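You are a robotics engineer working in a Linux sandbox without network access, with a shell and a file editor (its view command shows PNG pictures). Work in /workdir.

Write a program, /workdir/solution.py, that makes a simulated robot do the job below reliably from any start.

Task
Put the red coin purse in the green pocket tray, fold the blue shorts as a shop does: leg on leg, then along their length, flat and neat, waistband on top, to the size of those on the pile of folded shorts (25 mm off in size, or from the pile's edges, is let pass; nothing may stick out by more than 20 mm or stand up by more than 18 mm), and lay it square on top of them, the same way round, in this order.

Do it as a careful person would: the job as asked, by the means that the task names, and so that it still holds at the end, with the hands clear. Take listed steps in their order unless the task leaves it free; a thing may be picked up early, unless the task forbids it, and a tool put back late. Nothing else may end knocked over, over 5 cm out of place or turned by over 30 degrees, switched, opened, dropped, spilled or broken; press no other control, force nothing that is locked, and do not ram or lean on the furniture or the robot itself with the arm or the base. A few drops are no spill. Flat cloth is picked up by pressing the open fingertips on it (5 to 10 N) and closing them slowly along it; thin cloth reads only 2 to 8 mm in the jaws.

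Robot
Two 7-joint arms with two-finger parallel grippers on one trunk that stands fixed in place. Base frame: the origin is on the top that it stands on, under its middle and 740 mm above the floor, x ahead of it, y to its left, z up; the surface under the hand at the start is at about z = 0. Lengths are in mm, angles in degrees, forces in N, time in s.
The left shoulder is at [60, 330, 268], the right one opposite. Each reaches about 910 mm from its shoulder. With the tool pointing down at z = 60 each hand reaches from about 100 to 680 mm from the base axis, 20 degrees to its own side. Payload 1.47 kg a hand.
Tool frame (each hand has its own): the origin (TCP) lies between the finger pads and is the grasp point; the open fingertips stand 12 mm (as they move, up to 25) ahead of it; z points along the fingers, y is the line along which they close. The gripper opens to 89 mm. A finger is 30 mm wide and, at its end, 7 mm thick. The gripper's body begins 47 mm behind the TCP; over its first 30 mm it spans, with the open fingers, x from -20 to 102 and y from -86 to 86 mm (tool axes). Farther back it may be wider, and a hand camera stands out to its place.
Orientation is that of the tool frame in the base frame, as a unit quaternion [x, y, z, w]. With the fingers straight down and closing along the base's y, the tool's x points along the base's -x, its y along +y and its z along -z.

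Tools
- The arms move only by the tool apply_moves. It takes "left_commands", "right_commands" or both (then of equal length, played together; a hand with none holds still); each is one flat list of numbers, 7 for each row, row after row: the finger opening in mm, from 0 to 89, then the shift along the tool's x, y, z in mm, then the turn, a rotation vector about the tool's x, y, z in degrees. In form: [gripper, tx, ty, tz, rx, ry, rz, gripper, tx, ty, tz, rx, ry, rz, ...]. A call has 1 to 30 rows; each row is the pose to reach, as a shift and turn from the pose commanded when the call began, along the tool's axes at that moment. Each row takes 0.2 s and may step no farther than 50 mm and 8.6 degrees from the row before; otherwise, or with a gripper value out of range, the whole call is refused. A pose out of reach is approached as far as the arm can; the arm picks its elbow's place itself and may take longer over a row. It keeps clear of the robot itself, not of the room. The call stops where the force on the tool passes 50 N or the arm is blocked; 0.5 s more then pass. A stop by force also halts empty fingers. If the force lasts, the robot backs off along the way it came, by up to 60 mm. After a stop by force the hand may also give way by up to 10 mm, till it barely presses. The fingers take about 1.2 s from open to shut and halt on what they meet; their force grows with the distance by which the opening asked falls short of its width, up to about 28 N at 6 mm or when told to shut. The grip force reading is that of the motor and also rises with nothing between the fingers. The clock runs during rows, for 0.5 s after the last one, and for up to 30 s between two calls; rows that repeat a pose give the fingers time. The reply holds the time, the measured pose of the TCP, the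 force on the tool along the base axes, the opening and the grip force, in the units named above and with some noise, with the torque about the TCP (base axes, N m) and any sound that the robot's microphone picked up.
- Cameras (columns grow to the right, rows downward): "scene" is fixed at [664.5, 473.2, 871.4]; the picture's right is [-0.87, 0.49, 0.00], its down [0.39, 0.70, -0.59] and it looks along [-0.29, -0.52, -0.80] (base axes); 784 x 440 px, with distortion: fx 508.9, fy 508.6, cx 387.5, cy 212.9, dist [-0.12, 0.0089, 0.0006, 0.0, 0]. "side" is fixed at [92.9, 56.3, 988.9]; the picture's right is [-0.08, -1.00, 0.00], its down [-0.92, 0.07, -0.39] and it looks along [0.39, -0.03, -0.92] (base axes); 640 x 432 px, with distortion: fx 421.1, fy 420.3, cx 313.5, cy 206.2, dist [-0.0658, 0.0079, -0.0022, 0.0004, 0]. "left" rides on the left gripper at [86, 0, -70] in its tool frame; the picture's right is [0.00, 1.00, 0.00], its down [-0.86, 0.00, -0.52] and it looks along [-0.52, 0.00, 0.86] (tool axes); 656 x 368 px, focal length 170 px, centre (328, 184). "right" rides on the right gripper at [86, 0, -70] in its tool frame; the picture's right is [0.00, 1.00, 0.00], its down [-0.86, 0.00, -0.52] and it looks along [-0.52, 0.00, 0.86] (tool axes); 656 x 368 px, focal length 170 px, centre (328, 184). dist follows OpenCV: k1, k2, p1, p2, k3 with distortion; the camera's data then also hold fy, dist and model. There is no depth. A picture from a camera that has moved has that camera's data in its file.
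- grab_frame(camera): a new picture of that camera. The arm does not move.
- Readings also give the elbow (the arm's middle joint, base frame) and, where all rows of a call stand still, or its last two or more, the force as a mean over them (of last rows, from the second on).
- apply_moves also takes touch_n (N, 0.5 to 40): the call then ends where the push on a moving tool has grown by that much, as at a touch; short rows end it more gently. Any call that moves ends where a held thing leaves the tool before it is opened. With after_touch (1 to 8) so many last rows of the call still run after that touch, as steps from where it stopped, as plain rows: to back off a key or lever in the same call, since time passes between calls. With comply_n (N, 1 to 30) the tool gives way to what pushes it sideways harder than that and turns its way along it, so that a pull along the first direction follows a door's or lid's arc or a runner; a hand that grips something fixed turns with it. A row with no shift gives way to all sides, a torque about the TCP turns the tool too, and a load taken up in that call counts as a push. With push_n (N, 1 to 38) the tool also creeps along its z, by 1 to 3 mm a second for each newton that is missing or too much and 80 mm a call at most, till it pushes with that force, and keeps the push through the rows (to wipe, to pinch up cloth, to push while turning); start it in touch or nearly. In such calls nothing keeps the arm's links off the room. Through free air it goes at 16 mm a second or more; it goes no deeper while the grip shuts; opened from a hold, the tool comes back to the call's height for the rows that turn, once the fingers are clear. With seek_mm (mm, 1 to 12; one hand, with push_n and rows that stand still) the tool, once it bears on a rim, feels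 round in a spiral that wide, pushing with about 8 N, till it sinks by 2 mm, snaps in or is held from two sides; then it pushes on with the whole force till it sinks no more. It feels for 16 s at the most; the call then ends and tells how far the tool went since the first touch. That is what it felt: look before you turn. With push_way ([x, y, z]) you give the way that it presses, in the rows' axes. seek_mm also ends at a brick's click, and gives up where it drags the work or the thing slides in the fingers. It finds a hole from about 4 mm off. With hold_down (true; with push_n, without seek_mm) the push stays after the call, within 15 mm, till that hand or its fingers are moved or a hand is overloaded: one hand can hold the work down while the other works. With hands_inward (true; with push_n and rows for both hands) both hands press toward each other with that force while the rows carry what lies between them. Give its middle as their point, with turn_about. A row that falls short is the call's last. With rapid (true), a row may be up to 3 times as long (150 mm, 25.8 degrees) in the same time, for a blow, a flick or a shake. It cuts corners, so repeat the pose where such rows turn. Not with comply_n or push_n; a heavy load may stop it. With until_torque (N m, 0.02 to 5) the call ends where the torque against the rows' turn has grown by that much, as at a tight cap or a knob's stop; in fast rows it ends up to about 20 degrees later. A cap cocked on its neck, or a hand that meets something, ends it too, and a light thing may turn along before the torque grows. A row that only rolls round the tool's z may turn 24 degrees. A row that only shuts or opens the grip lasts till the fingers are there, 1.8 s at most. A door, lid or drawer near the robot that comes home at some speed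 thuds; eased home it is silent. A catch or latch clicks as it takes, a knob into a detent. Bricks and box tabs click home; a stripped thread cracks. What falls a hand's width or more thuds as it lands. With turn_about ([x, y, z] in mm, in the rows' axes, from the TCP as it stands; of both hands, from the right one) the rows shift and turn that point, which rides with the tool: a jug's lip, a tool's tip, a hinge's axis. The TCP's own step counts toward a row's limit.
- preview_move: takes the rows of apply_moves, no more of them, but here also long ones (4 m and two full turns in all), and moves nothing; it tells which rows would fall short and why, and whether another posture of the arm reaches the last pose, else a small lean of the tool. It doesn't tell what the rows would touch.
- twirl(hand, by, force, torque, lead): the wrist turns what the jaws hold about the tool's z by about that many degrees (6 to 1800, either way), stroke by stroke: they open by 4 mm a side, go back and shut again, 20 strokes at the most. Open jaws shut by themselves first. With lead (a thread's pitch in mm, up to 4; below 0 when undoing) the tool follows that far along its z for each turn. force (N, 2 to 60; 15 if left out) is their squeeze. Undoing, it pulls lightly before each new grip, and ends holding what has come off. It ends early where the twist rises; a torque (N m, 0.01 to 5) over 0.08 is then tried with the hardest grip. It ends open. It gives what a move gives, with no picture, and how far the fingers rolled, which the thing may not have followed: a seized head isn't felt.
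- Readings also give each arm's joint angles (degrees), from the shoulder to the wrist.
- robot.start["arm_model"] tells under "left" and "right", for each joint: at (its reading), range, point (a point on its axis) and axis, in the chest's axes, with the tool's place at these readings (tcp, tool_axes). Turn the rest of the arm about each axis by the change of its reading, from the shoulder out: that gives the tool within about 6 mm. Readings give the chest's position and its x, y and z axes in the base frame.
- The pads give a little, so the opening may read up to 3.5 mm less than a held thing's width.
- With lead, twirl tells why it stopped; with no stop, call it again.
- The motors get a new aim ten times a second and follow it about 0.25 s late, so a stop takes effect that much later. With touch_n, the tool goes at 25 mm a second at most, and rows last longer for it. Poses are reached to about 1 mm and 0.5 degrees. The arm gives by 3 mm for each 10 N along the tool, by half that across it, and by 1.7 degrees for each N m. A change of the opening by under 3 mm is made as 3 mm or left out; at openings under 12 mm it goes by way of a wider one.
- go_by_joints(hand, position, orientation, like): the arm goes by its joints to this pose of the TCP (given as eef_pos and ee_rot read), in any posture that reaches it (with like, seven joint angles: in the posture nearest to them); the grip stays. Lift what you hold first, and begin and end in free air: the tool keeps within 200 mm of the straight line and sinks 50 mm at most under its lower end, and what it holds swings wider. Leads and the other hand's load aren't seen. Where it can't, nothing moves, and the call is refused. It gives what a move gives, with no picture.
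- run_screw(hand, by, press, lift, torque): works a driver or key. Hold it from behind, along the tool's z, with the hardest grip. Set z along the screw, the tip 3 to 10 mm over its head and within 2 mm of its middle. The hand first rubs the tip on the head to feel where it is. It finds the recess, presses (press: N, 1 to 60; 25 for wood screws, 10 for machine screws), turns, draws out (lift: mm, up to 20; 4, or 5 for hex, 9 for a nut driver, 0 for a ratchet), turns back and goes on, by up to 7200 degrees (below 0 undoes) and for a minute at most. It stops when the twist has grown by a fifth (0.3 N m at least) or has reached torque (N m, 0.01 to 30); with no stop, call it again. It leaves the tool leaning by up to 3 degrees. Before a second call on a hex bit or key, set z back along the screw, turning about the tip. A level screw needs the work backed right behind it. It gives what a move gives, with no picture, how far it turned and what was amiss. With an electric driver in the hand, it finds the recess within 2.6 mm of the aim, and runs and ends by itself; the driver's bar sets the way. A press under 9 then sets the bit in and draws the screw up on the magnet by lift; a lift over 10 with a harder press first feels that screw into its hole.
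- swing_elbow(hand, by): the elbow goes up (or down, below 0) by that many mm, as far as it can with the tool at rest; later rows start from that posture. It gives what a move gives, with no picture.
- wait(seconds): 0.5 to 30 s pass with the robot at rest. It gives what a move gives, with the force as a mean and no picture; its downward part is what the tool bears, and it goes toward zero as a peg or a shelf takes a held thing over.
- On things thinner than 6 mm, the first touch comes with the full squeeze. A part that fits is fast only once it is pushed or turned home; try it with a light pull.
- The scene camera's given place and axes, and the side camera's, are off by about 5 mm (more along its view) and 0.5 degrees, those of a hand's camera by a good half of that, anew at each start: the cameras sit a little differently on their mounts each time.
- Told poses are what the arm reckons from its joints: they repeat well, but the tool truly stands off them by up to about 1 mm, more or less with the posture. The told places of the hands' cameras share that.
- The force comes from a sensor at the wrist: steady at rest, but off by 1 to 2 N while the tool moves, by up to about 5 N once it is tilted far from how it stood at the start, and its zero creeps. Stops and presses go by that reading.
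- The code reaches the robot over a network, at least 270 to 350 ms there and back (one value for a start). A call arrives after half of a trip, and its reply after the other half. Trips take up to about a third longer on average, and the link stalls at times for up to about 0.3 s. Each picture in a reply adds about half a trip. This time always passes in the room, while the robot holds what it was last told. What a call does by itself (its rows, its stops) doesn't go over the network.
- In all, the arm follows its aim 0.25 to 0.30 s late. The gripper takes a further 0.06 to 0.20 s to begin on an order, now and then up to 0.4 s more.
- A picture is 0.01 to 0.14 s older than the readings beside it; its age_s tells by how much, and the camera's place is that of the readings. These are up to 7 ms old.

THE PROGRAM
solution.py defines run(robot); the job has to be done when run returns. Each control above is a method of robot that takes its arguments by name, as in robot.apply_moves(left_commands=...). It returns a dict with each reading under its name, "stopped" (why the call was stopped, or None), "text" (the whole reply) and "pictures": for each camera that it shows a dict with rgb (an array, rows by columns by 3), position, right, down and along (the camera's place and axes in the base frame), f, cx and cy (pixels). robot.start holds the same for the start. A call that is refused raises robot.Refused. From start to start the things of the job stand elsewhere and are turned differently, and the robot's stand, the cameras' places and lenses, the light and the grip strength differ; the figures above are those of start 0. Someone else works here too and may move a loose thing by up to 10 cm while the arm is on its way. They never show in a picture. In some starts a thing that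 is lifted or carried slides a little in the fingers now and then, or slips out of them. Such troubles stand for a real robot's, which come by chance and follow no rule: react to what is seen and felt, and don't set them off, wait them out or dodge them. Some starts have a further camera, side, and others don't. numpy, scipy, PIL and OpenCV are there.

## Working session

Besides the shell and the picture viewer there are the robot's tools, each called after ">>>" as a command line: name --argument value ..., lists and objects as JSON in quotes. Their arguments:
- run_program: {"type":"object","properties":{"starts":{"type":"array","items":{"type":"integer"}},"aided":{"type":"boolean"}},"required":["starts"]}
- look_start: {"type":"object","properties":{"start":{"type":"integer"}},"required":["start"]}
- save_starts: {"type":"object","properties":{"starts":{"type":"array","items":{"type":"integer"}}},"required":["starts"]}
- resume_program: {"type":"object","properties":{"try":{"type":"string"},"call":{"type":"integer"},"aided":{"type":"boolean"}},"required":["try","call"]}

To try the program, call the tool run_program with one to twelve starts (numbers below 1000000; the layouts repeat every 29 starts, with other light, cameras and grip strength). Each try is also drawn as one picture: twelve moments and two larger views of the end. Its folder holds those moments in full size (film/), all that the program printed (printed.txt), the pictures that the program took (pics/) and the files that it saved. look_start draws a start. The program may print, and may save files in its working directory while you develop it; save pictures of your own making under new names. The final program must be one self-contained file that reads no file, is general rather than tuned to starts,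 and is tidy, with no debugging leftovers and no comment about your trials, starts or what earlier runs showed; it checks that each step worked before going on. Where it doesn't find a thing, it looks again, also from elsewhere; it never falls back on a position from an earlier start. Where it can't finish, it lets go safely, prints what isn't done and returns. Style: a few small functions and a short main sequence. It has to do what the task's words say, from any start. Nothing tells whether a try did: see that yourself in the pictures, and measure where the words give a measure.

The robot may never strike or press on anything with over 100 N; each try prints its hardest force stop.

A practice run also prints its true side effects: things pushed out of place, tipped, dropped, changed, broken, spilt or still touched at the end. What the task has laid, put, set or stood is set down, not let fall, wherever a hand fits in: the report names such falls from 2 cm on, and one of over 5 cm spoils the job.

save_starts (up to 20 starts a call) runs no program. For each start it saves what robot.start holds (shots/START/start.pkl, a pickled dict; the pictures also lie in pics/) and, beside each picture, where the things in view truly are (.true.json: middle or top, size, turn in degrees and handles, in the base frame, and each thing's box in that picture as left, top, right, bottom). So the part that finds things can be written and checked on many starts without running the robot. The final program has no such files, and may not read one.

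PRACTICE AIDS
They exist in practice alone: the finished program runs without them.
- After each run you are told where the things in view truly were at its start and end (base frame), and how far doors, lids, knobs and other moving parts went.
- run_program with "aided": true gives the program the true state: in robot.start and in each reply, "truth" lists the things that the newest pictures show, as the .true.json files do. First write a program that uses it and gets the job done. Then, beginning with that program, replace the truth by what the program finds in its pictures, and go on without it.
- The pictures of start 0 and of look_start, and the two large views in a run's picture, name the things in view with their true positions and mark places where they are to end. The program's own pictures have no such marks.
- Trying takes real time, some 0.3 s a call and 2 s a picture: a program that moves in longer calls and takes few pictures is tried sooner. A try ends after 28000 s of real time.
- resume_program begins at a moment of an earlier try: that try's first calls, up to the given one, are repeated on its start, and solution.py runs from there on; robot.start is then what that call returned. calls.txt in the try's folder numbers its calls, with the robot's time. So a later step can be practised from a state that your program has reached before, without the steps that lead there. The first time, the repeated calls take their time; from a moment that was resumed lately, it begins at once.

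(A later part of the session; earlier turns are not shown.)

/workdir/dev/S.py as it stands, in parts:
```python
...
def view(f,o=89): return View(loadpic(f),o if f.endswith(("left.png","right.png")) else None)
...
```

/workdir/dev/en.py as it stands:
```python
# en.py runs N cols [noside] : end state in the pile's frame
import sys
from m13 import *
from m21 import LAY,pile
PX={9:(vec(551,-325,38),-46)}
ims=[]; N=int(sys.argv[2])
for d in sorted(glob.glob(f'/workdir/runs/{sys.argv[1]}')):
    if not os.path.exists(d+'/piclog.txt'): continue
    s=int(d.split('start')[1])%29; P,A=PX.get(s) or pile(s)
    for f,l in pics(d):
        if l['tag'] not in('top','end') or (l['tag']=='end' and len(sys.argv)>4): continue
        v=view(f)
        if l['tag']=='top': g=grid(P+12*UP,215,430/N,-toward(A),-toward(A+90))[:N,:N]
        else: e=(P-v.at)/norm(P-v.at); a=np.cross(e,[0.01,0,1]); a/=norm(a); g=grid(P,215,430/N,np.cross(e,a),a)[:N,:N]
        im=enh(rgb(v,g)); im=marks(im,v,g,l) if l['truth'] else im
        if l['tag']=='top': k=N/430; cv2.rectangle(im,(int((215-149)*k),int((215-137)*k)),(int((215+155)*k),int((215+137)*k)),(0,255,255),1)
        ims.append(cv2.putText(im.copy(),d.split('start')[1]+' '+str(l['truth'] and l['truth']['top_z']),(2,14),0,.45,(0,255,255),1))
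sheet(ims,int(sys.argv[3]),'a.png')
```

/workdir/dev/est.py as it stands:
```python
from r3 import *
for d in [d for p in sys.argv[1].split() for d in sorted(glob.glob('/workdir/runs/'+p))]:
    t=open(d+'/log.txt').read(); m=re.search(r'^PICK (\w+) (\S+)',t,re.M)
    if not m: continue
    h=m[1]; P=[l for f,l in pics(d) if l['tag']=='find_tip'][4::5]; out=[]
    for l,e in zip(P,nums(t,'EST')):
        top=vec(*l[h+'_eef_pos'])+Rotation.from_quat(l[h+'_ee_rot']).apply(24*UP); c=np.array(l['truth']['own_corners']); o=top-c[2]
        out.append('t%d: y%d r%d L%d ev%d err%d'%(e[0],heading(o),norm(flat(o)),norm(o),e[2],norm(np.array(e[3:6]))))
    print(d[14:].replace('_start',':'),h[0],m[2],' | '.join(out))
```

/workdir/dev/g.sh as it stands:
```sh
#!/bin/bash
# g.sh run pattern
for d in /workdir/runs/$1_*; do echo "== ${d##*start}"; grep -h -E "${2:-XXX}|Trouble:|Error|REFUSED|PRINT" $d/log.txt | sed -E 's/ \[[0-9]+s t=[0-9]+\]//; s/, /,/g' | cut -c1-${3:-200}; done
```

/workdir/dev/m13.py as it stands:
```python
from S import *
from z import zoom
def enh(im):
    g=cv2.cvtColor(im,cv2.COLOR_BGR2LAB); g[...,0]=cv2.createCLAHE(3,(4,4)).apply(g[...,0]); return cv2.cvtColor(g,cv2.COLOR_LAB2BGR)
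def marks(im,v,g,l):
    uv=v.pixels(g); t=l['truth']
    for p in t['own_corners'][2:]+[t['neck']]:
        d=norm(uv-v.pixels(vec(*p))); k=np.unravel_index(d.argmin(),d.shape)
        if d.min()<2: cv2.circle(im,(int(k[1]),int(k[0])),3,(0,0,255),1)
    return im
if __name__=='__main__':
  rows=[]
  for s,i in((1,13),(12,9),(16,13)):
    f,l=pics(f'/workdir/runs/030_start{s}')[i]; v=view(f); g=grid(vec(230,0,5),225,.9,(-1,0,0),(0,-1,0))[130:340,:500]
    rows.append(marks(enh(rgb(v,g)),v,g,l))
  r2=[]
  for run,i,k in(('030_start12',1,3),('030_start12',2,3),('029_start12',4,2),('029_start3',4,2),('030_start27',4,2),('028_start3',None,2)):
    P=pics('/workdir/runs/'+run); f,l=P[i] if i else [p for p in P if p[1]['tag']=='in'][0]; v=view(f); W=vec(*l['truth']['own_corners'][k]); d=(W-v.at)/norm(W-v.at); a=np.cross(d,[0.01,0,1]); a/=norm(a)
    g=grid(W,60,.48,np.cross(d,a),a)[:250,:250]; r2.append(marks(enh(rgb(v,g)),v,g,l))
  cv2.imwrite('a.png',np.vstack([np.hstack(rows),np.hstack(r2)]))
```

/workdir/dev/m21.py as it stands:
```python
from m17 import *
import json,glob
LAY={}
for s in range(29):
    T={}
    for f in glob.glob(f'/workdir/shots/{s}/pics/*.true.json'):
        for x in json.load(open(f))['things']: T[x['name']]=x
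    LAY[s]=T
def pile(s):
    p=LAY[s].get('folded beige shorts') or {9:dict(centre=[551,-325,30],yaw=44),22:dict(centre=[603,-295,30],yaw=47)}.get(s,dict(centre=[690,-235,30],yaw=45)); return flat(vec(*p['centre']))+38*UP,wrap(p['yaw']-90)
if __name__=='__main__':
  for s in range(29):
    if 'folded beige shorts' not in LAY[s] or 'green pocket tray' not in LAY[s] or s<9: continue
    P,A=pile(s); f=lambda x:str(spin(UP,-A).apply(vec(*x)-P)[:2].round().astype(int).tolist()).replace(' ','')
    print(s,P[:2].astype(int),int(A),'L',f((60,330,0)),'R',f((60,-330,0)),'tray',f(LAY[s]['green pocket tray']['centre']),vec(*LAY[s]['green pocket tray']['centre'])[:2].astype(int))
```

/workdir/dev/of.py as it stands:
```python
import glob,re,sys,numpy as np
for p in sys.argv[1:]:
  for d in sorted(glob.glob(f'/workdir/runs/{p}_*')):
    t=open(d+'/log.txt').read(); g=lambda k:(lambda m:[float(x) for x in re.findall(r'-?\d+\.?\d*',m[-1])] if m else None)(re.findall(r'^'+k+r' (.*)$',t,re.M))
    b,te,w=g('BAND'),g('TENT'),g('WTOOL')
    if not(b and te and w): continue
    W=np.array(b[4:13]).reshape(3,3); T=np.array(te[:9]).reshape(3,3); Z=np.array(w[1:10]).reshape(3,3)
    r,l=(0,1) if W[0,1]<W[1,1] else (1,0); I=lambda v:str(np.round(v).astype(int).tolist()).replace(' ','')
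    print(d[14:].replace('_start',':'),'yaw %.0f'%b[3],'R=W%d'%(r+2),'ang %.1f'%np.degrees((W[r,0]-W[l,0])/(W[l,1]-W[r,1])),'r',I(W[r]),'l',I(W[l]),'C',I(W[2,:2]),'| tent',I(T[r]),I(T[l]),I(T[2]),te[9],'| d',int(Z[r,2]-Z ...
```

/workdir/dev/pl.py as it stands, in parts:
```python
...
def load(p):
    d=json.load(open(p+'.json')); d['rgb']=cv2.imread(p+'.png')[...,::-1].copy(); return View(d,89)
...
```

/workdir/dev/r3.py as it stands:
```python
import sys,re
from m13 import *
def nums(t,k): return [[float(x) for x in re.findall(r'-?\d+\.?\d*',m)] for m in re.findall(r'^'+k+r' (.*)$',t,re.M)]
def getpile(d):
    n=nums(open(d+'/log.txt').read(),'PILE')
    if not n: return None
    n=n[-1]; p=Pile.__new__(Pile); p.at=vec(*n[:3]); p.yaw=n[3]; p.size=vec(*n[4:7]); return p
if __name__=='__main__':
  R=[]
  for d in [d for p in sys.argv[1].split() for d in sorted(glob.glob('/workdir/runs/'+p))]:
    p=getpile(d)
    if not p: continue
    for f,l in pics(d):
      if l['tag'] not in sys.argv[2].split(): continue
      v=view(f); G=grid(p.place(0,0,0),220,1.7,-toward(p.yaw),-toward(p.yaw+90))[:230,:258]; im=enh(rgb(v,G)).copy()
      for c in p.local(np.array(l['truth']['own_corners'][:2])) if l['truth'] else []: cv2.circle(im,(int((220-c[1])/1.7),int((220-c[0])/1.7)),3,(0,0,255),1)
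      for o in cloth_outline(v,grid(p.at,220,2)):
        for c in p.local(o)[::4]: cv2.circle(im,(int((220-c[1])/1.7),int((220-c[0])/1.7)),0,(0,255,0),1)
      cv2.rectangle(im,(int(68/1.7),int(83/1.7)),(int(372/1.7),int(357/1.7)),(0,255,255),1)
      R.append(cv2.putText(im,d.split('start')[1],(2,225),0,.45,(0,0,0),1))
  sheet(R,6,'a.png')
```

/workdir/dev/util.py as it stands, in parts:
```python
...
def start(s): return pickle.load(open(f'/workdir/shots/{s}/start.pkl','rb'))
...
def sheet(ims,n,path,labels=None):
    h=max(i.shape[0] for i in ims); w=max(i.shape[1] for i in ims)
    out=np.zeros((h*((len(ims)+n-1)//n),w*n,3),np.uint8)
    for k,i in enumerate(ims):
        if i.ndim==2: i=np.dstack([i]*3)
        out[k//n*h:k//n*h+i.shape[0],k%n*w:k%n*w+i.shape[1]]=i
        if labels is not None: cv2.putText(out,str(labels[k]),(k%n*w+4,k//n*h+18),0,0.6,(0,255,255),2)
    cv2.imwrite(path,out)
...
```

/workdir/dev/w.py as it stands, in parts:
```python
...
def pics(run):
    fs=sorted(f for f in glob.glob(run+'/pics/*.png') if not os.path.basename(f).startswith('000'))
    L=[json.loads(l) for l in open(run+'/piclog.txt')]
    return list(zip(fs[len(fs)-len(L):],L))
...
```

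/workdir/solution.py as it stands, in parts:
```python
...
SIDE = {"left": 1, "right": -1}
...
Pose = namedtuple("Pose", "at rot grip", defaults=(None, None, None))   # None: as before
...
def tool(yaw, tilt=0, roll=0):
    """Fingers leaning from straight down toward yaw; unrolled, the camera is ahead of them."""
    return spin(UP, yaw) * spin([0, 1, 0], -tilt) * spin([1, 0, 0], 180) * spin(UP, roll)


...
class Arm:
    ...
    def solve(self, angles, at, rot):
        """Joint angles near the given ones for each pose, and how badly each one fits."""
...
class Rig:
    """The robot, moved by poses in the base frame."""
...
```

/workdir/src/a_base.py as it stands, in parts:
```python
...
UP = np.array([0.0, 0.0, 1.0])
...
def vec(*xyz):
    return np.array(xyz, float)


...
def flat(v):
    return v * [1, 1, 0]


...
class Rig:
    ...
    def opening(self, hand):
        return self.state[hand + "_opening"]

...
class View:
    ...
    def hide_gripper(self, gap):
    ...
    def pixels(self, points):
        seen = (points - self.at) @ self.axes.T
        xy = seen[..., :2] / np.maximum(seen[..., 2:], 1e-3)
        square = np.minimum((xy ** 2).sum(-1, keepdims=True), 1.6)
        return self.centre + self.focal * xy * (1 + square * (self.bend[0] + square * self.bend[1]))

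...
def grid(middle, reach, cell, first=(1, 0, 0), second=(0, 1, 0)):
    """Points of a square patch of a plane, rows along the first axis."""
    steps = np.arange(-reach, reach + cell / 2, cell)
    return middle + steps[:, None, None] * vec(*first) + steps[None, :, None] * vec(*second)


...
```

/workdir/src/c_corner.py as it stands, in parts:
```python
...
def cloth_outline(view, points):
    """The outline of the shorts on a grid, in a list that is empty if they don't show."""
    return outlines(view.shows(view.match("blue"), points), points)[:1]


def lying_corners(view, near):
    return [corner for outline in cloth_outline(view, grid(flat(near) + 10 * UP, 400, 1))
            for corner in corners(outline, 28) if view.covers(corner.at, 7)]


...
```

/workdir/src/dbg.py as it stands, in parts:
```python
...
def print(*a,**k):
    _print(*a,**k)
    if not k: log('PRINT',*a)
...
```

```bash
cd /workdir/dev; ./g.sh 138 "^(END|CRASH|SEEN|ASK|LOW|EST)" 130 | sed -E 's/^END .*box/END/' | tr '\n' ' ' | sed 's/==/\n==/g'; echo; python3 of.py 138; python3 en.py '138_*' 250 6
```

```text
== 146 PRINT Trying the corner again: a hand could not reach its place PRINT Trying the corner again: a hand could not reach its place PRINT Trying the corner again: a hand could not reach its place PRINT Trying the corner again: a hand could not reach its place PRINT Not done: fold the shorts and lay them on the pile (no corner of the shorts could be taken). 
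== 148 PRINT Trying the purse again: stopped in row 3 (right hand): the held thing left the tool; the commanded pose is now the measured  EST 0.0 -44.32 172.48 [5,9,-5] ASK -25.77 END [-132,-153] [133,163] top 93.0 SEEN [-150,-159] [138,171] LOW 11.12 END [-130,-154] [135,163] top 69.0 SEEN [-148,-159] [138,171] 
== 152 EST 0.0 -40.72 175.88 [-11,19,4] ASK 3.36 END [-134,-160] [137,150] top 76.0 SEEN [-141,-160] [137,166] LOW 10.92 END [-133,-160] [139,150] top 67.0 SEEN [-141,-159] [138,166] 
== 154 EST 0.0 -33.31 136.9 [55,86,3] EST -41.2 -69.12 82.98 [45,92,4] EST -55.0 -85.22 80.18 [41,91,3] EST 120.0 -63.34 199.05 [-4,8,7] PRINT Not done: fold the shorts and lay them on the pile (a hand could not reach its place). 
== 158 EST 0.0 -54.74 178.44 [-2,25,-2] ASK -32.47 END [-134,-178] [121,163] top 80.0 SEEN [-142,-171] [134,170] LOW 17.22 END [-134,-179] [136,163] top 80.0 SEEN [-140,-171] [136,170] 
== 159 EST 0.0 -43.49 174.8 [-9,19,0] ASK 4.85 END [-142,-150] [129,171] top 76.0 SEEN [-143,-159] [142,174] LOW 12.82 END [-142,-150] [118,171] top 68.0 SEEN [-143,-155] [142,174] 
== 162 EST 60.0 -114.79 151.78 [-2,-3,5] EST -235.0 -74.31 73.52 [171,9,-7] EST 5.0 -23.38 92.48 [87,69,1] EST -180.0 -75.47 79.57 [172,17,-18] EST 60.0 -125.49 129.79 [1,-1,-2] ASK -17.75 END [-150,-137] [144,143] top 83.0 SEEN [-155,-148] [147,174] END [-135,-150] [171,153] top 82.0 SEEN [-136,-153] [168,170] LOW 11.02 END [-133,-152] [172,154] top 71.0 SEEN [-135,-153] [167,170] PRINT Not done: fold the shorts and lay them on the pile (the shorts' edges are off those of the pile). 
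== 166 EST 0.0 -46.3 177.3 [-1,15,-4] ASK -9.12 END [-140,-160] [113,164] top 82.0 SEEN [-145,-162] [131,171] LOW 11.32 END [-140,-160] [120,165] top 81.0 SEEN [-145,-161] [133,168] 
== 167 EST 0.0 -32.84 175.49 [-5,22,1] EST -41.8 -62.56 172.53 [0,11,7] ASK 0.02 END [-153,-146] [121,162] top 85.0 SEEN [-143,-155] [124,173] END [-140,-154] [145,161] top 86.0 SEEN [-133,-157] [144,170] LOW 12.62 END [-140,-164] [150,161] top 80.0 SEEN [-133,-156] [146,169] 
== 170 EST 0.0 -52.37 176.97 [2,10,-5] ASK -15.34 END [-145,-144] [102,161] top 78.0 SEEN [-161,-142] [105,179] END [-136,-150] [144,152] top 81.0 SEEN [-129,-144] [146,172] LOW 10.74 END [-136,-151] [144,152] top 81.0 SEEN [-129,-145] [147,172] 
== 171 #25 look REFUSED it found no way there; nothing moved right [147,-489,182] [-108,-79,13,174,36,89,-104] EST 60.0 -70.76 196.61 [-10,13,4] ASK -35.91 END [-135,-150] [136,161] top 75.0 SEEN [-143,-153] [141,175] LOW 13.72 END [-135,-150] [136,162] top 68.0 SEEN [-143,-153] [141,175] 
== 173 PRINT Not done: fold the shorts and lay them on the pile (no corner of the shorts could be taken). 
138:148 yaw -14 R=W3 ang 0.2 r [-18,-185,15] l [-19,178,8] C [-4,-8] | tent [-49,33,186] [-38,-46,169] [-39,0,-2] 7.5 | d 11 -15
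138:152 yaw -6 R=W3 ang -0.3 r [-3,-188,18] l [-1,191,6] C [-2,-2] | tent [-45,21,180] [-47,-48,173] [-39,1,-10] 5.9 | d -9 -3
138:158 yaw -4 R=W3 ang 0.6 r [-2,-193,18] l [-6,187,6] C [-2,-6] | tent [-1,39,184] [-55,-15,175] [-36,1,-2] 7.9 | d 21 -6
138:159 yaw -3 R=W3 ang -2.3 r [-13,-184,17] l [2,193,9] C [-1,5] | tent [-48,37,177] [-42,-48,179] [-35,-9,-3] 5.5 | d -23 -1
138:162 yaw 6 R=W3 ang -1.4 r [-7,-180,15] l [2,188,7] C [-6,-3] | tent [-51,2,173] [-50,-52,172] [-45,0,-4] 5.5 | d 4 -3
138:166 yaw -12 R=W3 ang -0.9 r [-4,-185,18] l [2,194,5] C [-4,2] | tent [-52,31,176] [-43,-31,178] [-39,-1,-8] 6.4 | d -4 -1
138:167 yaw -5 R=W3 ang -1.5 r [-5,-185,20] l [5,193,6] C [-8,0] | tent [-40,28,179] [-41,-52,176] [-39,-11,-4] 5.6 | d -14 -2
138:170 yaw -8 R=W3 ang -2.1 r [-26,-175,15] l [-13,184,10] C [-5,0] | tent [-48,31,185] [-48,-53,165] [-41,1,-5] 5.6 | d 5 -12
138:171 yaw 1 R=W3 ang 2.0 r [-1,-172,17] l [-14,194,5] C [-5,1] | tent [-51,1,168] [-40,-51,179] [-38,-3,-7] 5.9 | d 5 7
```

View /workdir/dev/a.png

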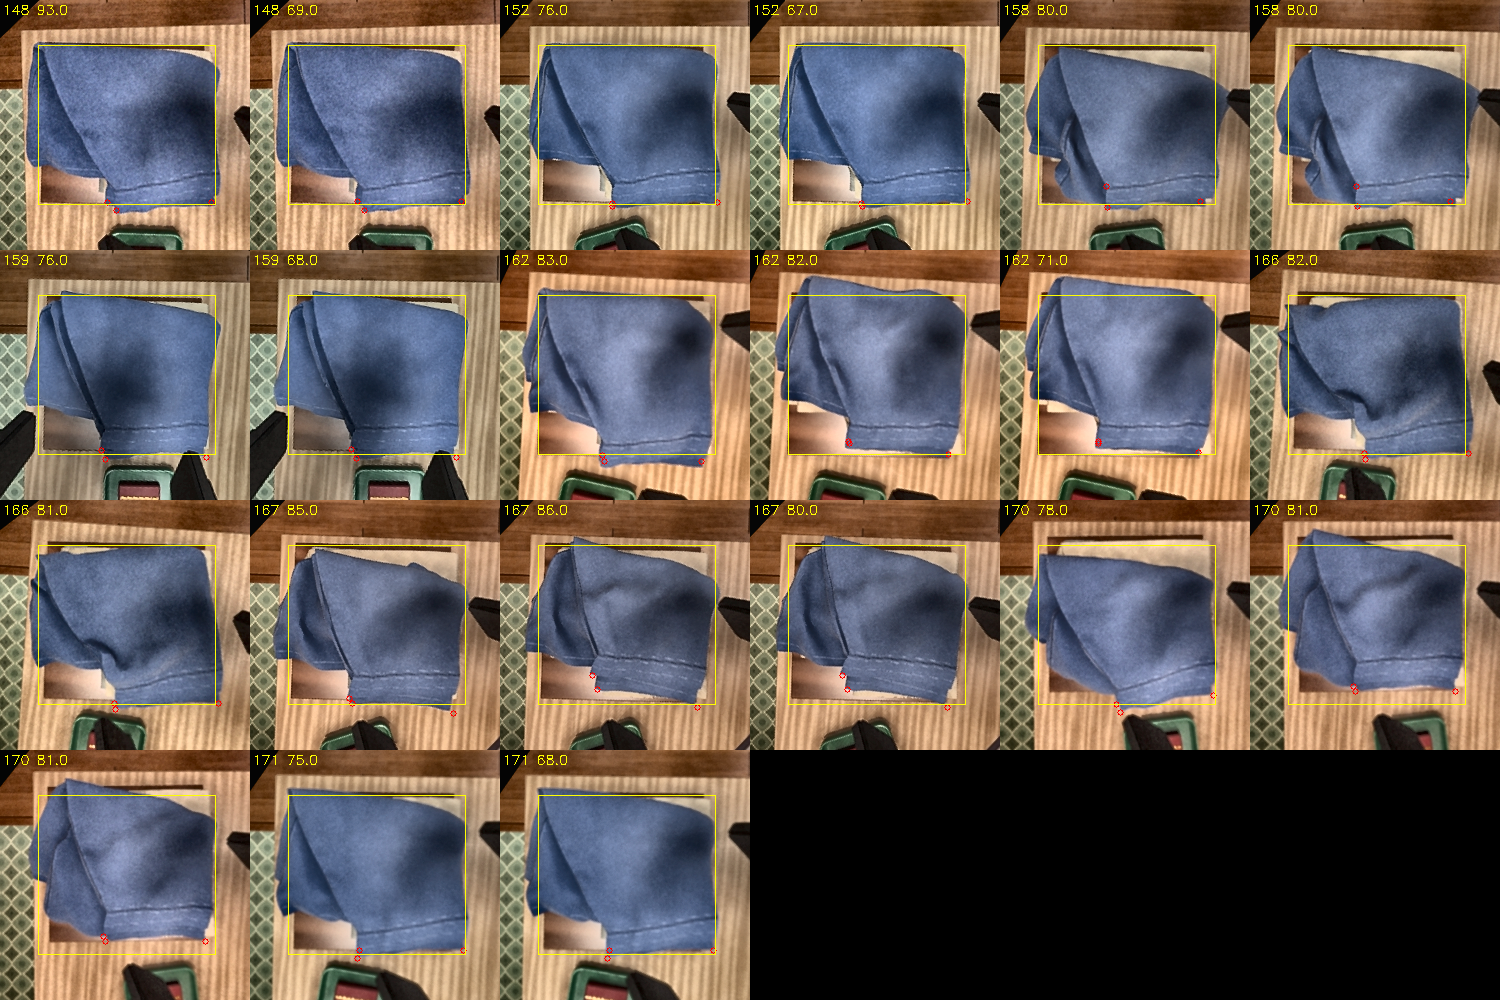

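```bash
cd /workdir/runs; f(){ sed -E 's/ \[[0-9]+s t=[0-9]+\]//; s/ \[\[.*//' | cut -c1-$1; }; grep -A12 -m1 -E "pick_corner" 138_start146/log.txt | f 220; grep -E "!" 138_start146/log.txt | f 200;  grep -B1 -E "!" 138_start146/log.txt | grep pick | f 100; echo; tail -n +24 138_start173/log.txt | f 100 | head -14; echo; grep -B3 PRINT 138_start154/log.txt | f 220
```

```text
#28 pick_corner R(201 -283 182) o=16.4 F(-0 0 1) q(31 -59 12 167 -7 86 129) 
#29 pick_corner* R(215 -333 138) o=16.4 F(-1 0 1) q(-22 -38 53 160 1 80 137) 
#31 pick_corner R(215 -333 138) o=79.6 F(-1 0 1) q(-23 -38 53 160 1 80 137) 
#32   pic8 right pick_corner
#33 pick_corner R(191 -336 96) o=15.6 F(-1 -0 1) q(-21 -35 58 166 5 73 141) 
      ! ["right hand out of reach, approached as far as the arm can: row 5 (row 5: the arm would meet the robot's body; short by 22.0 mm and 0.0 degrees)"]
PRINT Trying the corner again: a hand could not reach its place
#34 set_down 
#35 set_down R(192 -336 97) o=31.6 F(-1 0 1) q(-21 -35 58 166 5 73 141) 
#36 set_down R(191 -337 170) o=81.6 F(-1 -0 1) q(-15 -48 47 161 2 89 132) 
#37 look* R(273 -332 312) o=88.8 F(-0 0 0) q(-1 -67 14 153 -7 82 61) 
#38   pic9 right look
#39 look* R(201 -283 182) o=88.8 F(-0 0 1) q(31 -59 12 167 -8 86 129) 
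      ! ["right hand out of reach, approached as far as the arm can: row 5 (row 5: the arm would meet the robot's body; short by 22.0 mm and 0.0 degrees)"]
      ! ["right hand out of reach, approached as far as the arm can: row 5 (row 5: the arm would meet the robot's body; short by 27.0 mm and 0.0 degrees)"]
      ! ["right hand out of reach, approached as far as the arm can: row 5 (row 5: the arm would meet the robot's body; short by 27.0 mm and 0.0 degrees)"]
      ! ["right hand out of reach, approached as far as the arm can: row 5 (row 5: the arm would meet the robot's body; short by 26.0 mm and 0.0 degrees)"]
#33 pick_corner R(191 -336 96) o=15.6 F(-1 -0 1) q(-21 -35 58 166 5 73 141) 
#46 pick_corner R(191 -351 102) o=16.4 F(1 1 -1) q(-11 -38 -45 171 1 72 -138) 
#59 pick_corner R(190 -351 102) o=15.6 F(1 1 -1) q(-11 -39 -45 171 1 72 -138) 
#72 pick_corner R(191 -352 100) o=16.0 F(1 2 -1) q(-9 -37 -45 170 1 72 -140) 

#25 look* R(461 -516 181) o=88.8 F(-1 0 0) q(-57 -17 34 148 21 24 -15) 
#26   pic7 right look
#27 pick_corner R(461 -516 182) o=16.3 F(-0 0 0) q(-57 -17 33 148 21 24 -15) 
#28 pick_corner* R(500 -528 138) o=16.3 F(0 1 0) q(-66 26 28 108 29 72 -130) 
#30 pick_corner R(500 -528 138) o=79.5 F(0 1 0) q(-65 26 28 108 29 72 -129) 
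#31   pic8 right pick_corner
#32 look* R(376 -523 312) o=79.5 F(0 -0 0) q(-51 -41 16 145 16 53 -12) 
#33   pic9 right look
#34 look* R(364 -609 182) o=79.5 F(-1 0 0) q(-62 -22 22 154 18 24 -14) 
#35   pic10 right look
#36 look* R(372 -516 312) o=79.5 F(0 0 0) q(-53 -44 18 146 18 54 -14) 
#37   pic11 right look
#38 look* R(381 -413 182) o=79.5 F(-0 0 0) q(-26 -43 14 168 18 32 -12) 
#39   pic12 right look

#99 smooth_out L(422 123 150) o=40.0 F(-0 -0 0) q(25 -4 4 135 0 49 -98) 
#100 take_middle L(410 196 214) o=68.5 F(-0 -0 0) q(17 -27 -2 150 17 46 -73) R(206 -73 154) o=51.1 F(-0 0 0) q(166 -116 -55 146 -76 135 -175) 
      ! ['right hand out of reach, approached as far as the arm can: row 7 (row 7: joint 2, 7 at its end (1 is at the shoulder); short by 18.0 mm and 6.0 degree']
PRINT Not done: fold the shorts and lay them on the pile (a hand could not reach its place).
```

```bash
cd /workdir/runs; f(){ sed -E 's/ \[[0-9]+s t=[0-9]+\]//; s/ \[\[.*//' | cut -c1-$1; }; grep -E " (hang|turn_hanging|lay_band|pick_corner)\*? " 138_start154/log.txt | grep -o -E "(hang|turn_hanging|lay_band|pick_corner)\*? .*" | sed -E 's/L\(.*\) R/R/; s/o=.*q/q/' | grep q; for s in 148 152 158 167; do grep -E " (hang|lay_band)\*? " 138_start$s/log.txt | sed -E 's/.*q/q/' | tr '\n' ' '; echo; done
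cd ../dev; cat > ck.py <<'E'
from r3 import *
R=[]
for d in [d for p in sys.argv[1].split() for d in sorted(glob.glob('/workdir/runs/'+p))]:
    P=pics(d)
    for f,l in list(P)[int(sys.argv[2]):int(sys.argv[3])]:
        v=view(f); v.hide_gripper(l[l['cam']+'_opening']/2); c=np.array(l['truth']['own_corners'])[3]; im=v.rgb[...,::-1].copy(); m=vec(*l['truth']['centre'])
        for o in cloth_outline(v,grid(flat(m)+10*UP,400,1)): cv2.polylines(im,[v.pixels(o).astype(np.int32)],True,(0,255,0),1)
        for k in lying_corners(v,m)[:4]: cv2.putText(im,'%.1f'%k.flaw,tuple(v.pixels(k.at).astype(int).tolist()),0,.4,(0,255,255),1)
        cv2.circle(im,tuple(v.pixels(c).astype(int).tolist()),5,(0,0,255),1); q=v.pixels((m+c)/2)
        R.append(cv2.resize(cv2.getRectSubPix(im,(280,240),(float(q[0]),float(q[1]))),None,fx=1.3,fy=1.3))
sheet(R,4,'a.png')
E
python3 ck.py 138_start173 6 14
```

```text
pick_corner R(177 -550 182) q(-50 -56 5 171 -20 58 78) 
pick_corner* R(170 -601 134) q(-73 -28 6 160 4 48 3) 
pick_corner R(170 -601 134) q(-73 -28 6 160 4 48 3) 
pick_corner R(137 -609 74) q(-76 -18 2 164 1 34 -1) 
pick_corner R(182 -597 34) q(-71 -8 6 165 2 23 8) 
pick_corner R(182 -596 82) q(-70 -19 5 163 3 36 7) 
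hang R(198 -629 450) q(-70 -23 4 103 1 101 8) 
hang* R(197 -630 725) q(-65 -37 -0 89 -0 74 9) 
hang R(479 -88 725) q(-56 -30 44 71 48 77 68) 
hang R(480 -85 725) q(-57 -29 45 70 48 78 69) 
turn_hanging R(479 -85 724) q(-69 -39 47 65 45 81 106) 
turn_hanging R(480 -86 726) q(-74 -41 47 62 44 83 120) 
turn_hanging R(480 -85 725) q(-37 -4 42 59 47 87 -17) 
turn_hanging R(481 -86 725) q(-35 -2 43 56 44 88 -35) 
lay_band R(484 -243 540) q(94 -68 -39 113 -50 72 -171) 
lay_band R(189 -157 37) q(112 -94 -86 173 -87 94 -167) 
lay_band R(187 -176 127) q(114 -97 -59 168 -60 103 -168) 
q(-28 -32 -8 126 -40 58 57)  q(-82 -23 17 80 18 68 19)  q(-65 -34 44 70 57 82 66)  q(-65 -34 44 70 57 82 66)  q(-64 -42 30 111 68 90 110)  q(37 -27 26 179 25 27 127)  q(76 -60 -29 174 -27 66 160)  
q(-12 -53 -8 136 -46 77 65)  q(-55 -38 2 89 4 73 27)  q(-46 -26 43 72 39 73 73)  q(-46 -26 44 72 39 73 73)  q(-47 -30 29 107 60 80 112)  q(27 -26 34 177 31 29 112)  q(29 -54 20 173 18 60 113)  
q(-15 -38 11 126 -36 82 79)  q(-47 -37 7 88 16 74 46)  q(-40 -24 42 73 35 71 74)  q(-41 -22 30 102 56 77 112)  q(18 -23 39 175 32 27 102)  q(19 -52 26 171 24 59 100)  
q(-35 -31 12 119 -37 93 92)  q(-53 -38 2 89 3 74 67)  q(-32 -22 39 73 28 69 77)  q(-32 -21 40 72 28 69 78)  q(-35 -29 21 108 54 75 115)  q(29 -26 32 178 29 28 115)  q(30 -54 19 173 18 61 116)  
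```

View /workdir/dev/a.png

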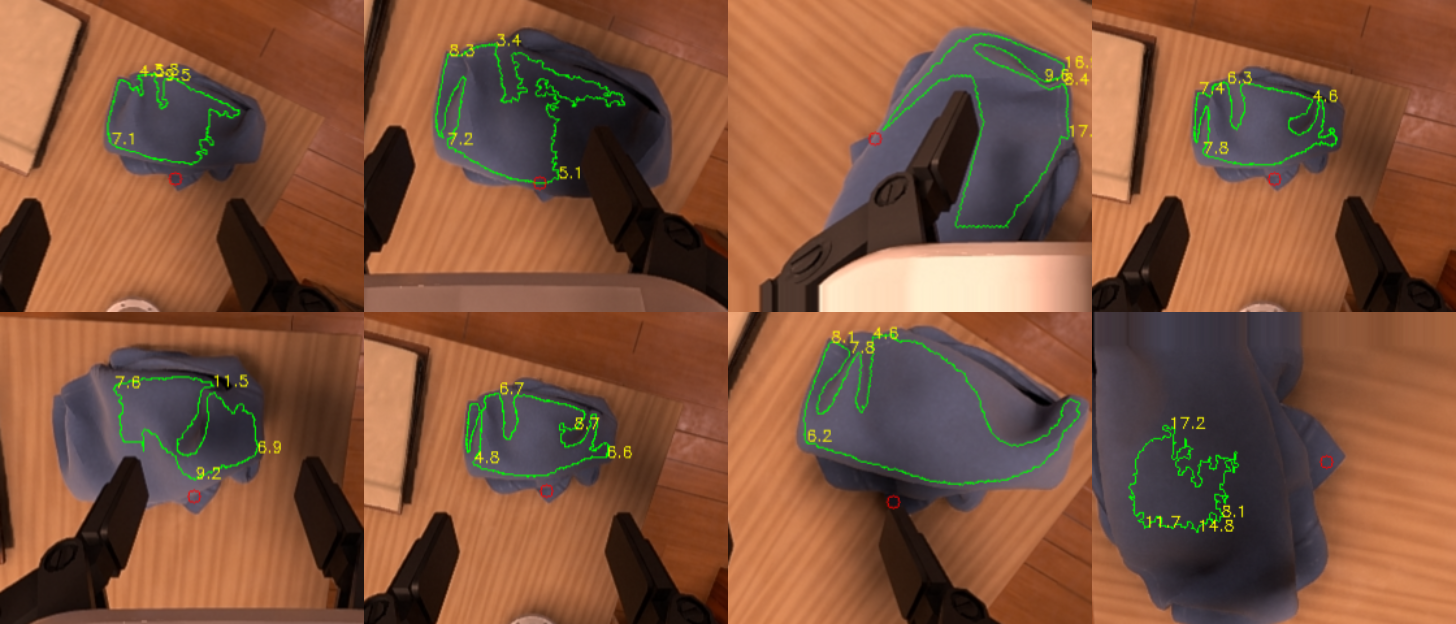

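```bash
cd /workdir/dev; cat > wb.py <<'E'
from r3 import *
seen={}
for d in sorted(glob.glob('/workdir/runs/1[0-3][0-9]_*')):
    s=int(d.split('start')[1])
    try: P=list(pics(d))
    except: continue
    if s in seen or not any(l['tag']=='pick_purse' for f,l in P): continue
    row=[]
    for tag in('pick_corner','find_tip','take_middle','top'):
        i=[i for i,(f,l) in enumerate(P) if l['tag']==tag]
        if not i: row+=[np.nan]*2; continue
        v=view(P[i[0]-2*(tag=='pick_corner')+2*(tag=='find_tip')][0]); m=(v.blue-v.red>.1)&(v.blue>.06)&(v.light>3.6)&(v.sight>0)
        row+=[np.median(v.red[m]),np.median(v.blue[m])]
    v=view(d+'/pics/000_right.png'); row+=[np.median(v.red[345:,200:450]),np.median(v.blue[345:,200:450]),np.median(v.red[50:200,250:400]),np.median(v.blue[50:200,250:400])]
    seen[s]=row
A=np.array(list(seen.values())); np.set_printoptions(precision=2,suppress=True,linewidth=200)
print(len(A)); print(np.nanpercentile(A,[0,10,50,90,100],axis=0)); print(np.array(seen[173]))
for k in(8,10): print(np.nanstd(A[:,:2]-A[:,k:k+2],0),np.nanstd(A[:,:2],0))
E
python3 wb.py
```

```text
68
[[-0.28  0.18 -0.23  0.18 -0.26  0.19 -0.27  0.21  0.05 -0.24 -0.08 -0.48]
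 [-0.21  0.24 -0.15  0.21 -0.22  0.25 -0.22  0.26  0.08 -0.15  0.16 -0.36]
 [-0.15  0.28 -0.1   0.24 -0.17  0.29 -0.17  0.28  0.15 -0.09  0.23 -0.29]
 [-0.1   0.32 -0.07  0.29 -0.12  0.33 -0.12  0.33  0.21 -0.03  0.3  -0.23]
 [ 0.07  0.36 -0.03  0.37 -0.06  0.38 -0.09  0.37  0.42  0.01  0.44  0.2 ]]
[ 0.07  0.18   nan   nan   nan   nan   nan   nan  0.42 -0.23  0.44 -0.36]
[0.03 0.03] [0.05 0.04]
[0.07 0.1 ] [0.05 0.04]
```

```bash
cd /workdir/dev; cat > wb2.py <<'E'
from r3 import *
seen={}
for d in sorted(glob.glob('/workdir/runs/*_start*')):
    s=int(d.split('start')[1])
    if s in seen or not all(glob.glob(d+f'/pics/000_{c}.png') for c in('left','right','scene')): continue
    if abs(json.load(open(d+'/pics/000_right.json'))['along'][2]+.857)>.01: continue
    row=[]
    for c in('left','right'):
        v=view(d+f'/pics/000_{c}.png'); row+=[np.median(v.red[345:,200:450]),np.median(v.blue[345:,200:450]),np.median(v.light[345:,200:450])]
    v=view(d+'/pics/000_scene.png'); row+=[np.median(v.red),np.median(v.blue)]
    seen[s]=row; print(s,d,file=open('/tmp/starts.txt','a'))
A=np.array(list(seen.values())); np.set_printoptions(precision=2,suppress=True,linewidth=200)
print(len(A)); print(np.percentile(A,[0,10,50,90,100],axis=0)); print(np.corrcoef(A.T)[[0,1]])
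for s,r in seen.items():
    if max(r[0],r[3])>.27 or min(r[0],r[3])<0.03: print(s,np.array(r))
E
rm -f /tmp/starts.txt; python3 wb2.py
```

```text
94
[[ 0.07 -0.39  4.39  0.05 -0.24  4.43  0.17 -0.43]
 [ 0.15 -0.28  4.51  0.1  -0.17  4.62  0.21 -0.37]
 [ 0.21 -0.2   4.67  0.15 -0.09  4.8   0.25 -0.32]
 [ 0.27 -0.13  4.85  0.21 -0.03  4.98  0.31 -0.27]
 [ 0.29 -0.07  5.04  0.42  0.01  5.14  0.34 -0.2 ]]
[[ 1.   -0.83 -0.54  0.21 -0.25 -0.13  0.27 -0.27]
 [-0.83  1.    0.52 -0.27  0.4   0.1  -0.25  0.42]]
4 [ 0.28 -0.27  4.7   0.15 -0.13  4.66  0.34 -0.39]
10 [ 0.28 -0.39  4.67  0.19 -0.17  4.82  0.27 -0.41]
12 [ 0.29 -0.25  4.74  0.2  -0.1   4.66  0.26 -0.3 ]
30 [ 0.28 -0.29  4.5   0.15 -0.1   4.89  0.24 -0.33]
51 [ 0.29 -0.32  4.63  0.11 -0.1   5.09  0.28 -0.37]
104 [ 0.28 -0.24  4.52  0.16 -0.1   4.97  0.3  -0.32]
96 [ 0.19 -0.17  4.71  0.27 -0.19  4.44  0.21 -0.29]
121 [ 0.18 -0.21  4.57  0.27 -0.24  4.69  0.23 -0.34]
141 [ 0.28 -0.33  4.47  0.13 -0.08  4.82  0.3  -0.38]
137 [ 0.28 -0.29  4.51  0.15 -0.1   4.71  0.28 -0.36]
162 [ 0.23 -0.16  4.83  0.32 -0.24  4.76  0.27 -0.34]
167 [ 0.28 -0.24  4.54  0.2  -0.11  4.54  0.28 -0.37]
170 [ 0.27 -0.3   4.47  0.21 -0.08  4.61  0.22 -0.29]
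173 [ 0.26 -0.33  4.6   0.42 -0.23  4.54  0.31 -0.35]
```

```bash
cd /workdir/runs; f(){ sed -E 's/ \[[0-9]+s t=[0-9]+\]//; s/ \[\[.*//' | cut -c1-$1; }; for d in 136_start117 $(ls -d 1*_start{30,59,88} 2>/dev/null) 136_start143; do echo $d; grep -A1 -E " pick_corner\*? R" $d/log.txt | grep -v -E "pic[0-9]|^--" | f 150 | sed 's/pick_corner//; s/F(.*) q/q/; s/right hand out of reach, approached as far as the arm can//' | head -13; done; sed -n 29,31p 138_start146/calls.txt | cut -c1-400
```

```text
136_start117
#28  R(199 -284 182) o=16.0 q(31 -60 12 167 -7 86 130) 
#29 * R(210 -334 138) o=16.0 q(-1 -40 42 166 -6 78 135) 
#31 * R(214 -333 138) o=16.0 q(-30 -44 61 160 7 81 131) 
#33  R(213 -333 138) o=80.3 q(-29 -44 60 160 7 81 131) 
#35  R(190 -334 96) o=16.0 q(-27 -41 66 166 12 75 135) 
      ! [": row 5 (row 5: the arm would meet the robot's body; short by 22.0 mm and 0.0 degre
#43  R(200 -283 182) o=15.6 q(31 -59 12 167 -7 86 129) 
#44 * R(210 -347 138) o=15.6 q(-9 -43 -40 167 5 77 -132) 
#46 * R(212 -349 138) o=15.6 q(22 -44 -60 160 -9 81 -131) 
#48  R(212 -349 138) o=80.0 q(22 -44 -59 160 -9 81 -131) 
#50  R(187 -352 93) o=15.6 q(20 -41 -66 165 -15 75 -136) 
      ! [": row 5 (row 5: the arm would meet the robot's body; short by 17.0 mm and 0.0 degre
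#51  R(226 -354 38) o=42.8 q(50 -28 -90 161 -9 58 -142) 
102_start30
#27  R(200 -281 182) o=16.0 q(31 -59 13 167 -7 86 129) 
#28 * R(215 -336 138) o=16.0 q(-23 -37 53 160 1 80 137) 
#30  R(215 -336 138) o=80.4 q(-23 -37 53 160 1 80 137) 
#32  R(192 -339 96) o=16.4 q(-22 -34 58 166 4 73 141) 
      ! [": row 5 (row 5: the arm would meet the robot's body; short by 22.0 mm and 0.0 degre
103_start30
108_start59
#27  R(200 -280 182) o=15.6 q(31 -59 13 167 -7 86 128) 
#28 * R(213 -336 138) o=15.6 q(-1 -39 42 166 -7 78 135) 
#30 * R(215 -335 138) o=15.6 q(-24 -37 54 160 1 80 137) 
#32  R(215 -335 138) o=80.0 q(-24 -37 54 160 1 80 137) 
#34  R(192 -337 95) o=15.6 q(-22 -34 58 166 5 73 142) 
      ! [": row 5 (row 5: the arm would meet the robot's body; short by 20.0 mm and 0.0 degre
#35  R(230 -324 38) o=42.8 q(-43 2 69 158 -24 63 170) 
#36 pinch R(230 -324 31) o=43.2 q(-42 7 67 158 -29 64 175) stopped in row 4 (right hand): the force on the tool changed by as much as was as
#38  R(228 -325 146) o=0.8 q(-24 -34 53 156 -0 81 139) 
#39 look* R(274 -325 242) o=0.0 q(-9 -58 33 157 -4 79 98) stopped (right hand): the held thing left the tool; the commanded pose is now the m
124_start88
#35  R(202 -281 182) o=16.4 q(31 -58 12 167 -8 85 129) 
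#36 * R(214 -335 137) o=16.4 q(-1 -39 42 166 -7 77 135) 
#38 * R(216 -334 137) o=16.4 q(-22 -36 52 160 0 80 138) 
#40  R(216 -334 137) o=79.6 q(-22 -36 52 160 -0 80 138) 
#42  R(192 -337 95) o=16.4 q(-21 -32 56 166 3 73 143) 
      ! [": row 5 (row 5: the arm would meet the robot's body; short by 19.0 mm and 0.0 degre
#43  R(231 -323 38) o=42.5 q(-53 3 79 158 -26 64 171) 
#44 pinch R(231 -323 30) o=42.5 q(-42 7 67 158 -30 64 175) stopped in row 4 (right hand): the force on the tool changed by as much as was a
#46  R(229 -324 86) o=2.3 q(-31 -21 63 160 -4 69 149) 
PICK right 1.0
136_start143
#27  R(128 -463 182) o=15.9 q(-53 -59 14 167 -6 85 127) 
#28 * R(86 -489 138) o=15.9 q(-76 -42 41 168 -8 75 131) 
#30  R(86 -489 138) o=79.9 q(-76 -42 40 168 -8 75 131) 
#32  R(69 -472 98) o=15.9 q(-74 -39 43 174 -6 69 135) 
      ! [": row 5 (row 5: the arm would meet the robot's body; short by 23.0 mm and 0.0 degre
#40  R(129 -467 182) o=15.7 q(-53 -58 14 167 -7 84 127) 
#41 * R(76 -490 138) o=15.7 q(-75 -45 -31 166 -3 76 -136) 
#43  R(76 -490 138) o=79.7 q(-75 -45 -31 166 -3 76 -136) 
#45  R(53 -465 78) o=16.5 q(-80 -40 -39 173 -11 66 -142) 
#46  R(85 -499 38) o=43.5 q(-62 -22 -45 171 2 48 -146) 
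#47 pinch R(84 -499 30) o=43.5 q(-60 -19 -46 171 3 46 -148) stopped in row 4 (right hand): the force on the tool changed by as much as was a
#49  R(84 -498 87) o=2.4 q(-68 -35 -39 169 -4 62 -138) 
PICK right -1.0
29 64.3 s go_by_joints
30 64.5 s preview_move
31 66.6 s apply_moves
```

```bash
cd /workdir/runs; for s in 138_start162 138_start171 136_start117 136_start132; do grep -E " (hang|turn_hanging|present_tip|lay_band) [LR]" $s/log.txt | sed -E 's/.*\] //; s/o=[0-9.]+ F\([^)]*\) //g' | tr '\n' ';' | sed -E 's/turn_hanging|present_tip/T/g' | cut -c1-700; echo; done; cd ../dev; python3 est.py '138_start162 138_start154 138_start171 136_start117 136_start143 136_start133 132_*' | grep -E " -1|154"
```

```text
hang R(290 -567 450) q(26 -7 -73 82 8 125 -149) ;hang R(480 -88 725) q(-23 -19 35 73 22 67 -100) ;hang R(480 -84 725) q(-23 -19 36 73 22 67 -99) ;T R(480 -86 725) q(-10 -7 20 63 40 81 -158) ;T R(480 -85 725) q(-72 -35 58 56 23 83 9) ;T R(480 -85 725) q(-84 -43 48 52 44 90 118) ;T R(480 -85 725) q(-52 -31 52 69 18 70 -41) ;T R(480 -85 726) q(-23 -18 35 72 24 68 -105) ;T R(480 -85 725) q(-76 -38 56 53 29 86 47) ;T R(480 -84 725) q(-78 -39 55 53 33 87 67) ;T R(480 -84 725) q(-25 -23 36 78 22 62 -93) ;T R(480 -86 724) q(-8 -7 18 64 40 80 -158) ;lay_band L(548 165 539) q(22 -13 -16 97 39 67 -61) R(547 -156 540) q(-20 -13 20 96 49 72 -65) ;lay_band L(238 170 35) q(35 -20 10 175 8 24 -73) R(239 -16

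hang R(289 -568 450) q(-29 -15 -19 93 6 112 -136) ;hang R(478 -88 726) q(-59 -32 44 70 52 79 -112) ;hang R(480 -85 725) q(-60 -31 45 70 52 79 -112) ;T R(480 -85 725) q(-48 -10 48 62 50 85 -161) ;lay_band L(557 145 540) q(10 -8 -5 93 43 70 -64) R(538 -174 540) q(-63 -26 45 98 66 85 -72) ;lay_band L(248 170 34) q(25 -18 20 174 16 24 -83) R(231 -161 34) q(12 -23 43 174 35 28 -85) ;lay_band L(256 188 129) q(23 -42 14 168 11 53 -87) R(234 -183 129) q(16 -50 27 170 24 59 -86) ;

hang R(387 -373 451) q(67 -16 -80 87 19 122 -122) ;hang R(480 -85 725) q(-30 -20 38 72 26 69 -102) ;T R(480 -85 725) q(-15 -9 25 65 40 79 -154) ;T R(480 -84 725) q(-14 -6 24 62 41 82 -160) ;T R(480 -85 725) q(-55 -29 55 65 19 74 -55) ;T R(480 -85 725) q(-55 -29 55 65 19 75 -54) ;T R(480 -84 725) q(-31 -20 39 72 27 69 -102) ;T R(481 -86 725) q(-17 -8 26 64 40 80 -154) ;T R(479 -85 725) q(-26 -17 34 72 33 71 -122) ;T R(479 -85 725) q(-31 -21 39 73 27 69 -102) ;

hang L(613 238 450) q(-28 -14 38 110 -13 41 32) ;hang L(479 84 726) q(27 -14 4 73 -2 65 93) ;T L(480 85 725) q(18 -6 24 63 -32 79 154) ;T L(480 85 725) q(19 -4 26 59 -37 83 160) ;T L(480 85 725) q(35 -9 -14 67 24 73 37) ;T L(480 84 725) q(36 -9 -14 67 25 74 36) ;T L(479 85 725) q(26 -13 4 73 -2 65 92) ;lay_band L(548 164 540) q(23 -12 -17 97 39 67 119) R(548 -155 540) q(-24 -13 23 96 49 72 -66) ;lay_band L(239 169 34) q(33 -19 12 175 10 24 106) R(240 -161 35) q(12 -22 41 173 33 27 -88) ;lay_band L(246 190 130) q(30 -44 8 170 7 54 102) R(246 -181 129) q(11 -46 30 168 25 58 -91) ;

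138:162 r -1.0 t60: y-112 r82 L369 ev151 err6 | t-235: y113 r66 L372 ev73 err171 | t5: y-141 r77 L377 ev92 err111 | t-180: y117 r74 L385 ev79 err173 | t60: y-124 r87 L376 ev129 err2
138:154 r 1.0 t0: y-116 r86 L375 ev136 err102 | t-41: y-144 r95 L375 ev82 err102 | t-55: y-152 r97 L375 ev80 err99 | t120: y-68 r84 L368 ev199 err11
138:171 r -1.0 t60: y-79 r83 L372 ev196 err16
136:117 r -1.0 t0: y159 r100 L373 ev74 err106 | t55: y-152 r92 L367 ev85 err110 | t62: y-146 r95 L366 ev88 err113 | t-50: y130 r98 L379 ev78 err186 | t0: y168 r94 L374 ev76 err92 | t55: y-145 r90 L367 ev82 err107 | t20: y-169 r92 L372 ev78 err116
136:143 r -1.0 t0: y-172 r88 L376 ev88 err82 | t55: y-130 r83 L368 ev149 err8 | t62: y-126 r84 L367 ev162 err15 | t62: y-125 r83 L368 ev164 err11 | t62: y-126 r84 L368 ev164 err10
136:133 r -1.0 t0: y-141 r84 L373 ev101 err121 | t55: y-109 r84 L367 ev119 err8 | t62: y-89 r77 L366 ev149 err15
132:133 r -1.0 t0: y-145 r88 L374 ev95 err126 | t55: y-113 r85 L367 ev135 err26 | t62: y-93 r77 L366 ev147 err15
132:142 r -1.0 t0: y-162 r95 L378 ev95 err123 | t55: y-130 r90 L373 ev133 err14 | t62: y-125 r89 L372 ev139 err9 | t62: y-124 r90 L372 ev136 err10
```

```bash
cat > /tmp/ik.py <<'E'
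import sys,pickle,json,glob
exec(open('/workdir/solution.py').read().split('# ================= development')[0])
class R: start=pickle.load(open('/workdir/shots/0/start.pkl','rb'))
rig=Rig(R)
def go(h,q,poses):
    q=np.array([q],float)
    for p in poses: q,c=rig.arms[h].solve(q,p.at[None],p.rot.as_matrix()[None])
    return q[0].round().astype(int).tolist(),int(c[0])
E
cat > /tmp/t1.py <<'E'
exec(open('/tmp/ik.py').read())
for h,sense,qs in(('right',-1,[(-23,-19,36,73,22,67,-99),(-60,-31,45,70,52,79,-112)]),('left',1,[(27,-14,4,73,-2,65,93)])):
  s=SIDE[h]
  for q in qs:
    for Y,ro,dx in((30,-30,0),(50,-20,0),(60,-15,0),(60,-15,-30),(70,-10,-30),(80,0,-40)):
        print(h,Y,ro,dx,go(h,q,[Pose(vec(480+dx*k,85*s,725),tool(k*Y-28*s,55,k*ro-90*s*sense)) for k in np.linspace(0,1,6)]))
E
python3 /tmp/t1.py
```

```text
right 30 -30 0 ([-22, -7, 30, 63, 42, 82, -159], 5)
right 50 -20 0 ([-15, 11, 30, 41, 43, 97, -156], 2)
right 60 -15 0 ([-12, 24, 45, 24, 31, 104, -150], 124)
right 60 -15 -30 ([-13, 15, 29, 34, 47, 106, -154], 1)
right 70 -10 -30 ([-7, 31, 57, 14, 22, 112, -143], 324)
right 80 0 -40 ([0, 38, 67, 5, 13, 119, -133], 742)
right 30 -30 0 ([-52, -11, 50, 62, 52, 86, -162], 9)
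right 50 -20 0 ([-31, 14, 56, 42, 32, 94, -153], 2)
right 60 -15 0 ([-15, 28, 65, 23, 14, 104, -146], 118)
right 60 -15 -30 ([-24, 17, 51, 35, 36, 103, -152], 2)
right 70 -10 -30 ([-22, 28, 74, 29, 18, 106, -145], 273)
right 80 0 -40 ([0, 37, 83, 5, -2, 120, -132], 690)
left 30 -30 0 ([35, -4, 12, 60, -38, 83, 159], 6)
left 50 -20 0 ([53, 22, 14, 21, -67, 110, 156], 3)
left 60 -15 0 ([56, 32, 36, 11, -100, 122, 153], 507)
left 60 -15 -30 ([52, 20, 27, 28, -82, 120, 161], 245)
left 70 -10 -30 ([56, 24, 28, 25, -93, 129, 159], 749)
left 80 0 -40 ([43, 34, 78, 33, -147, 148, 141], 1357)
```

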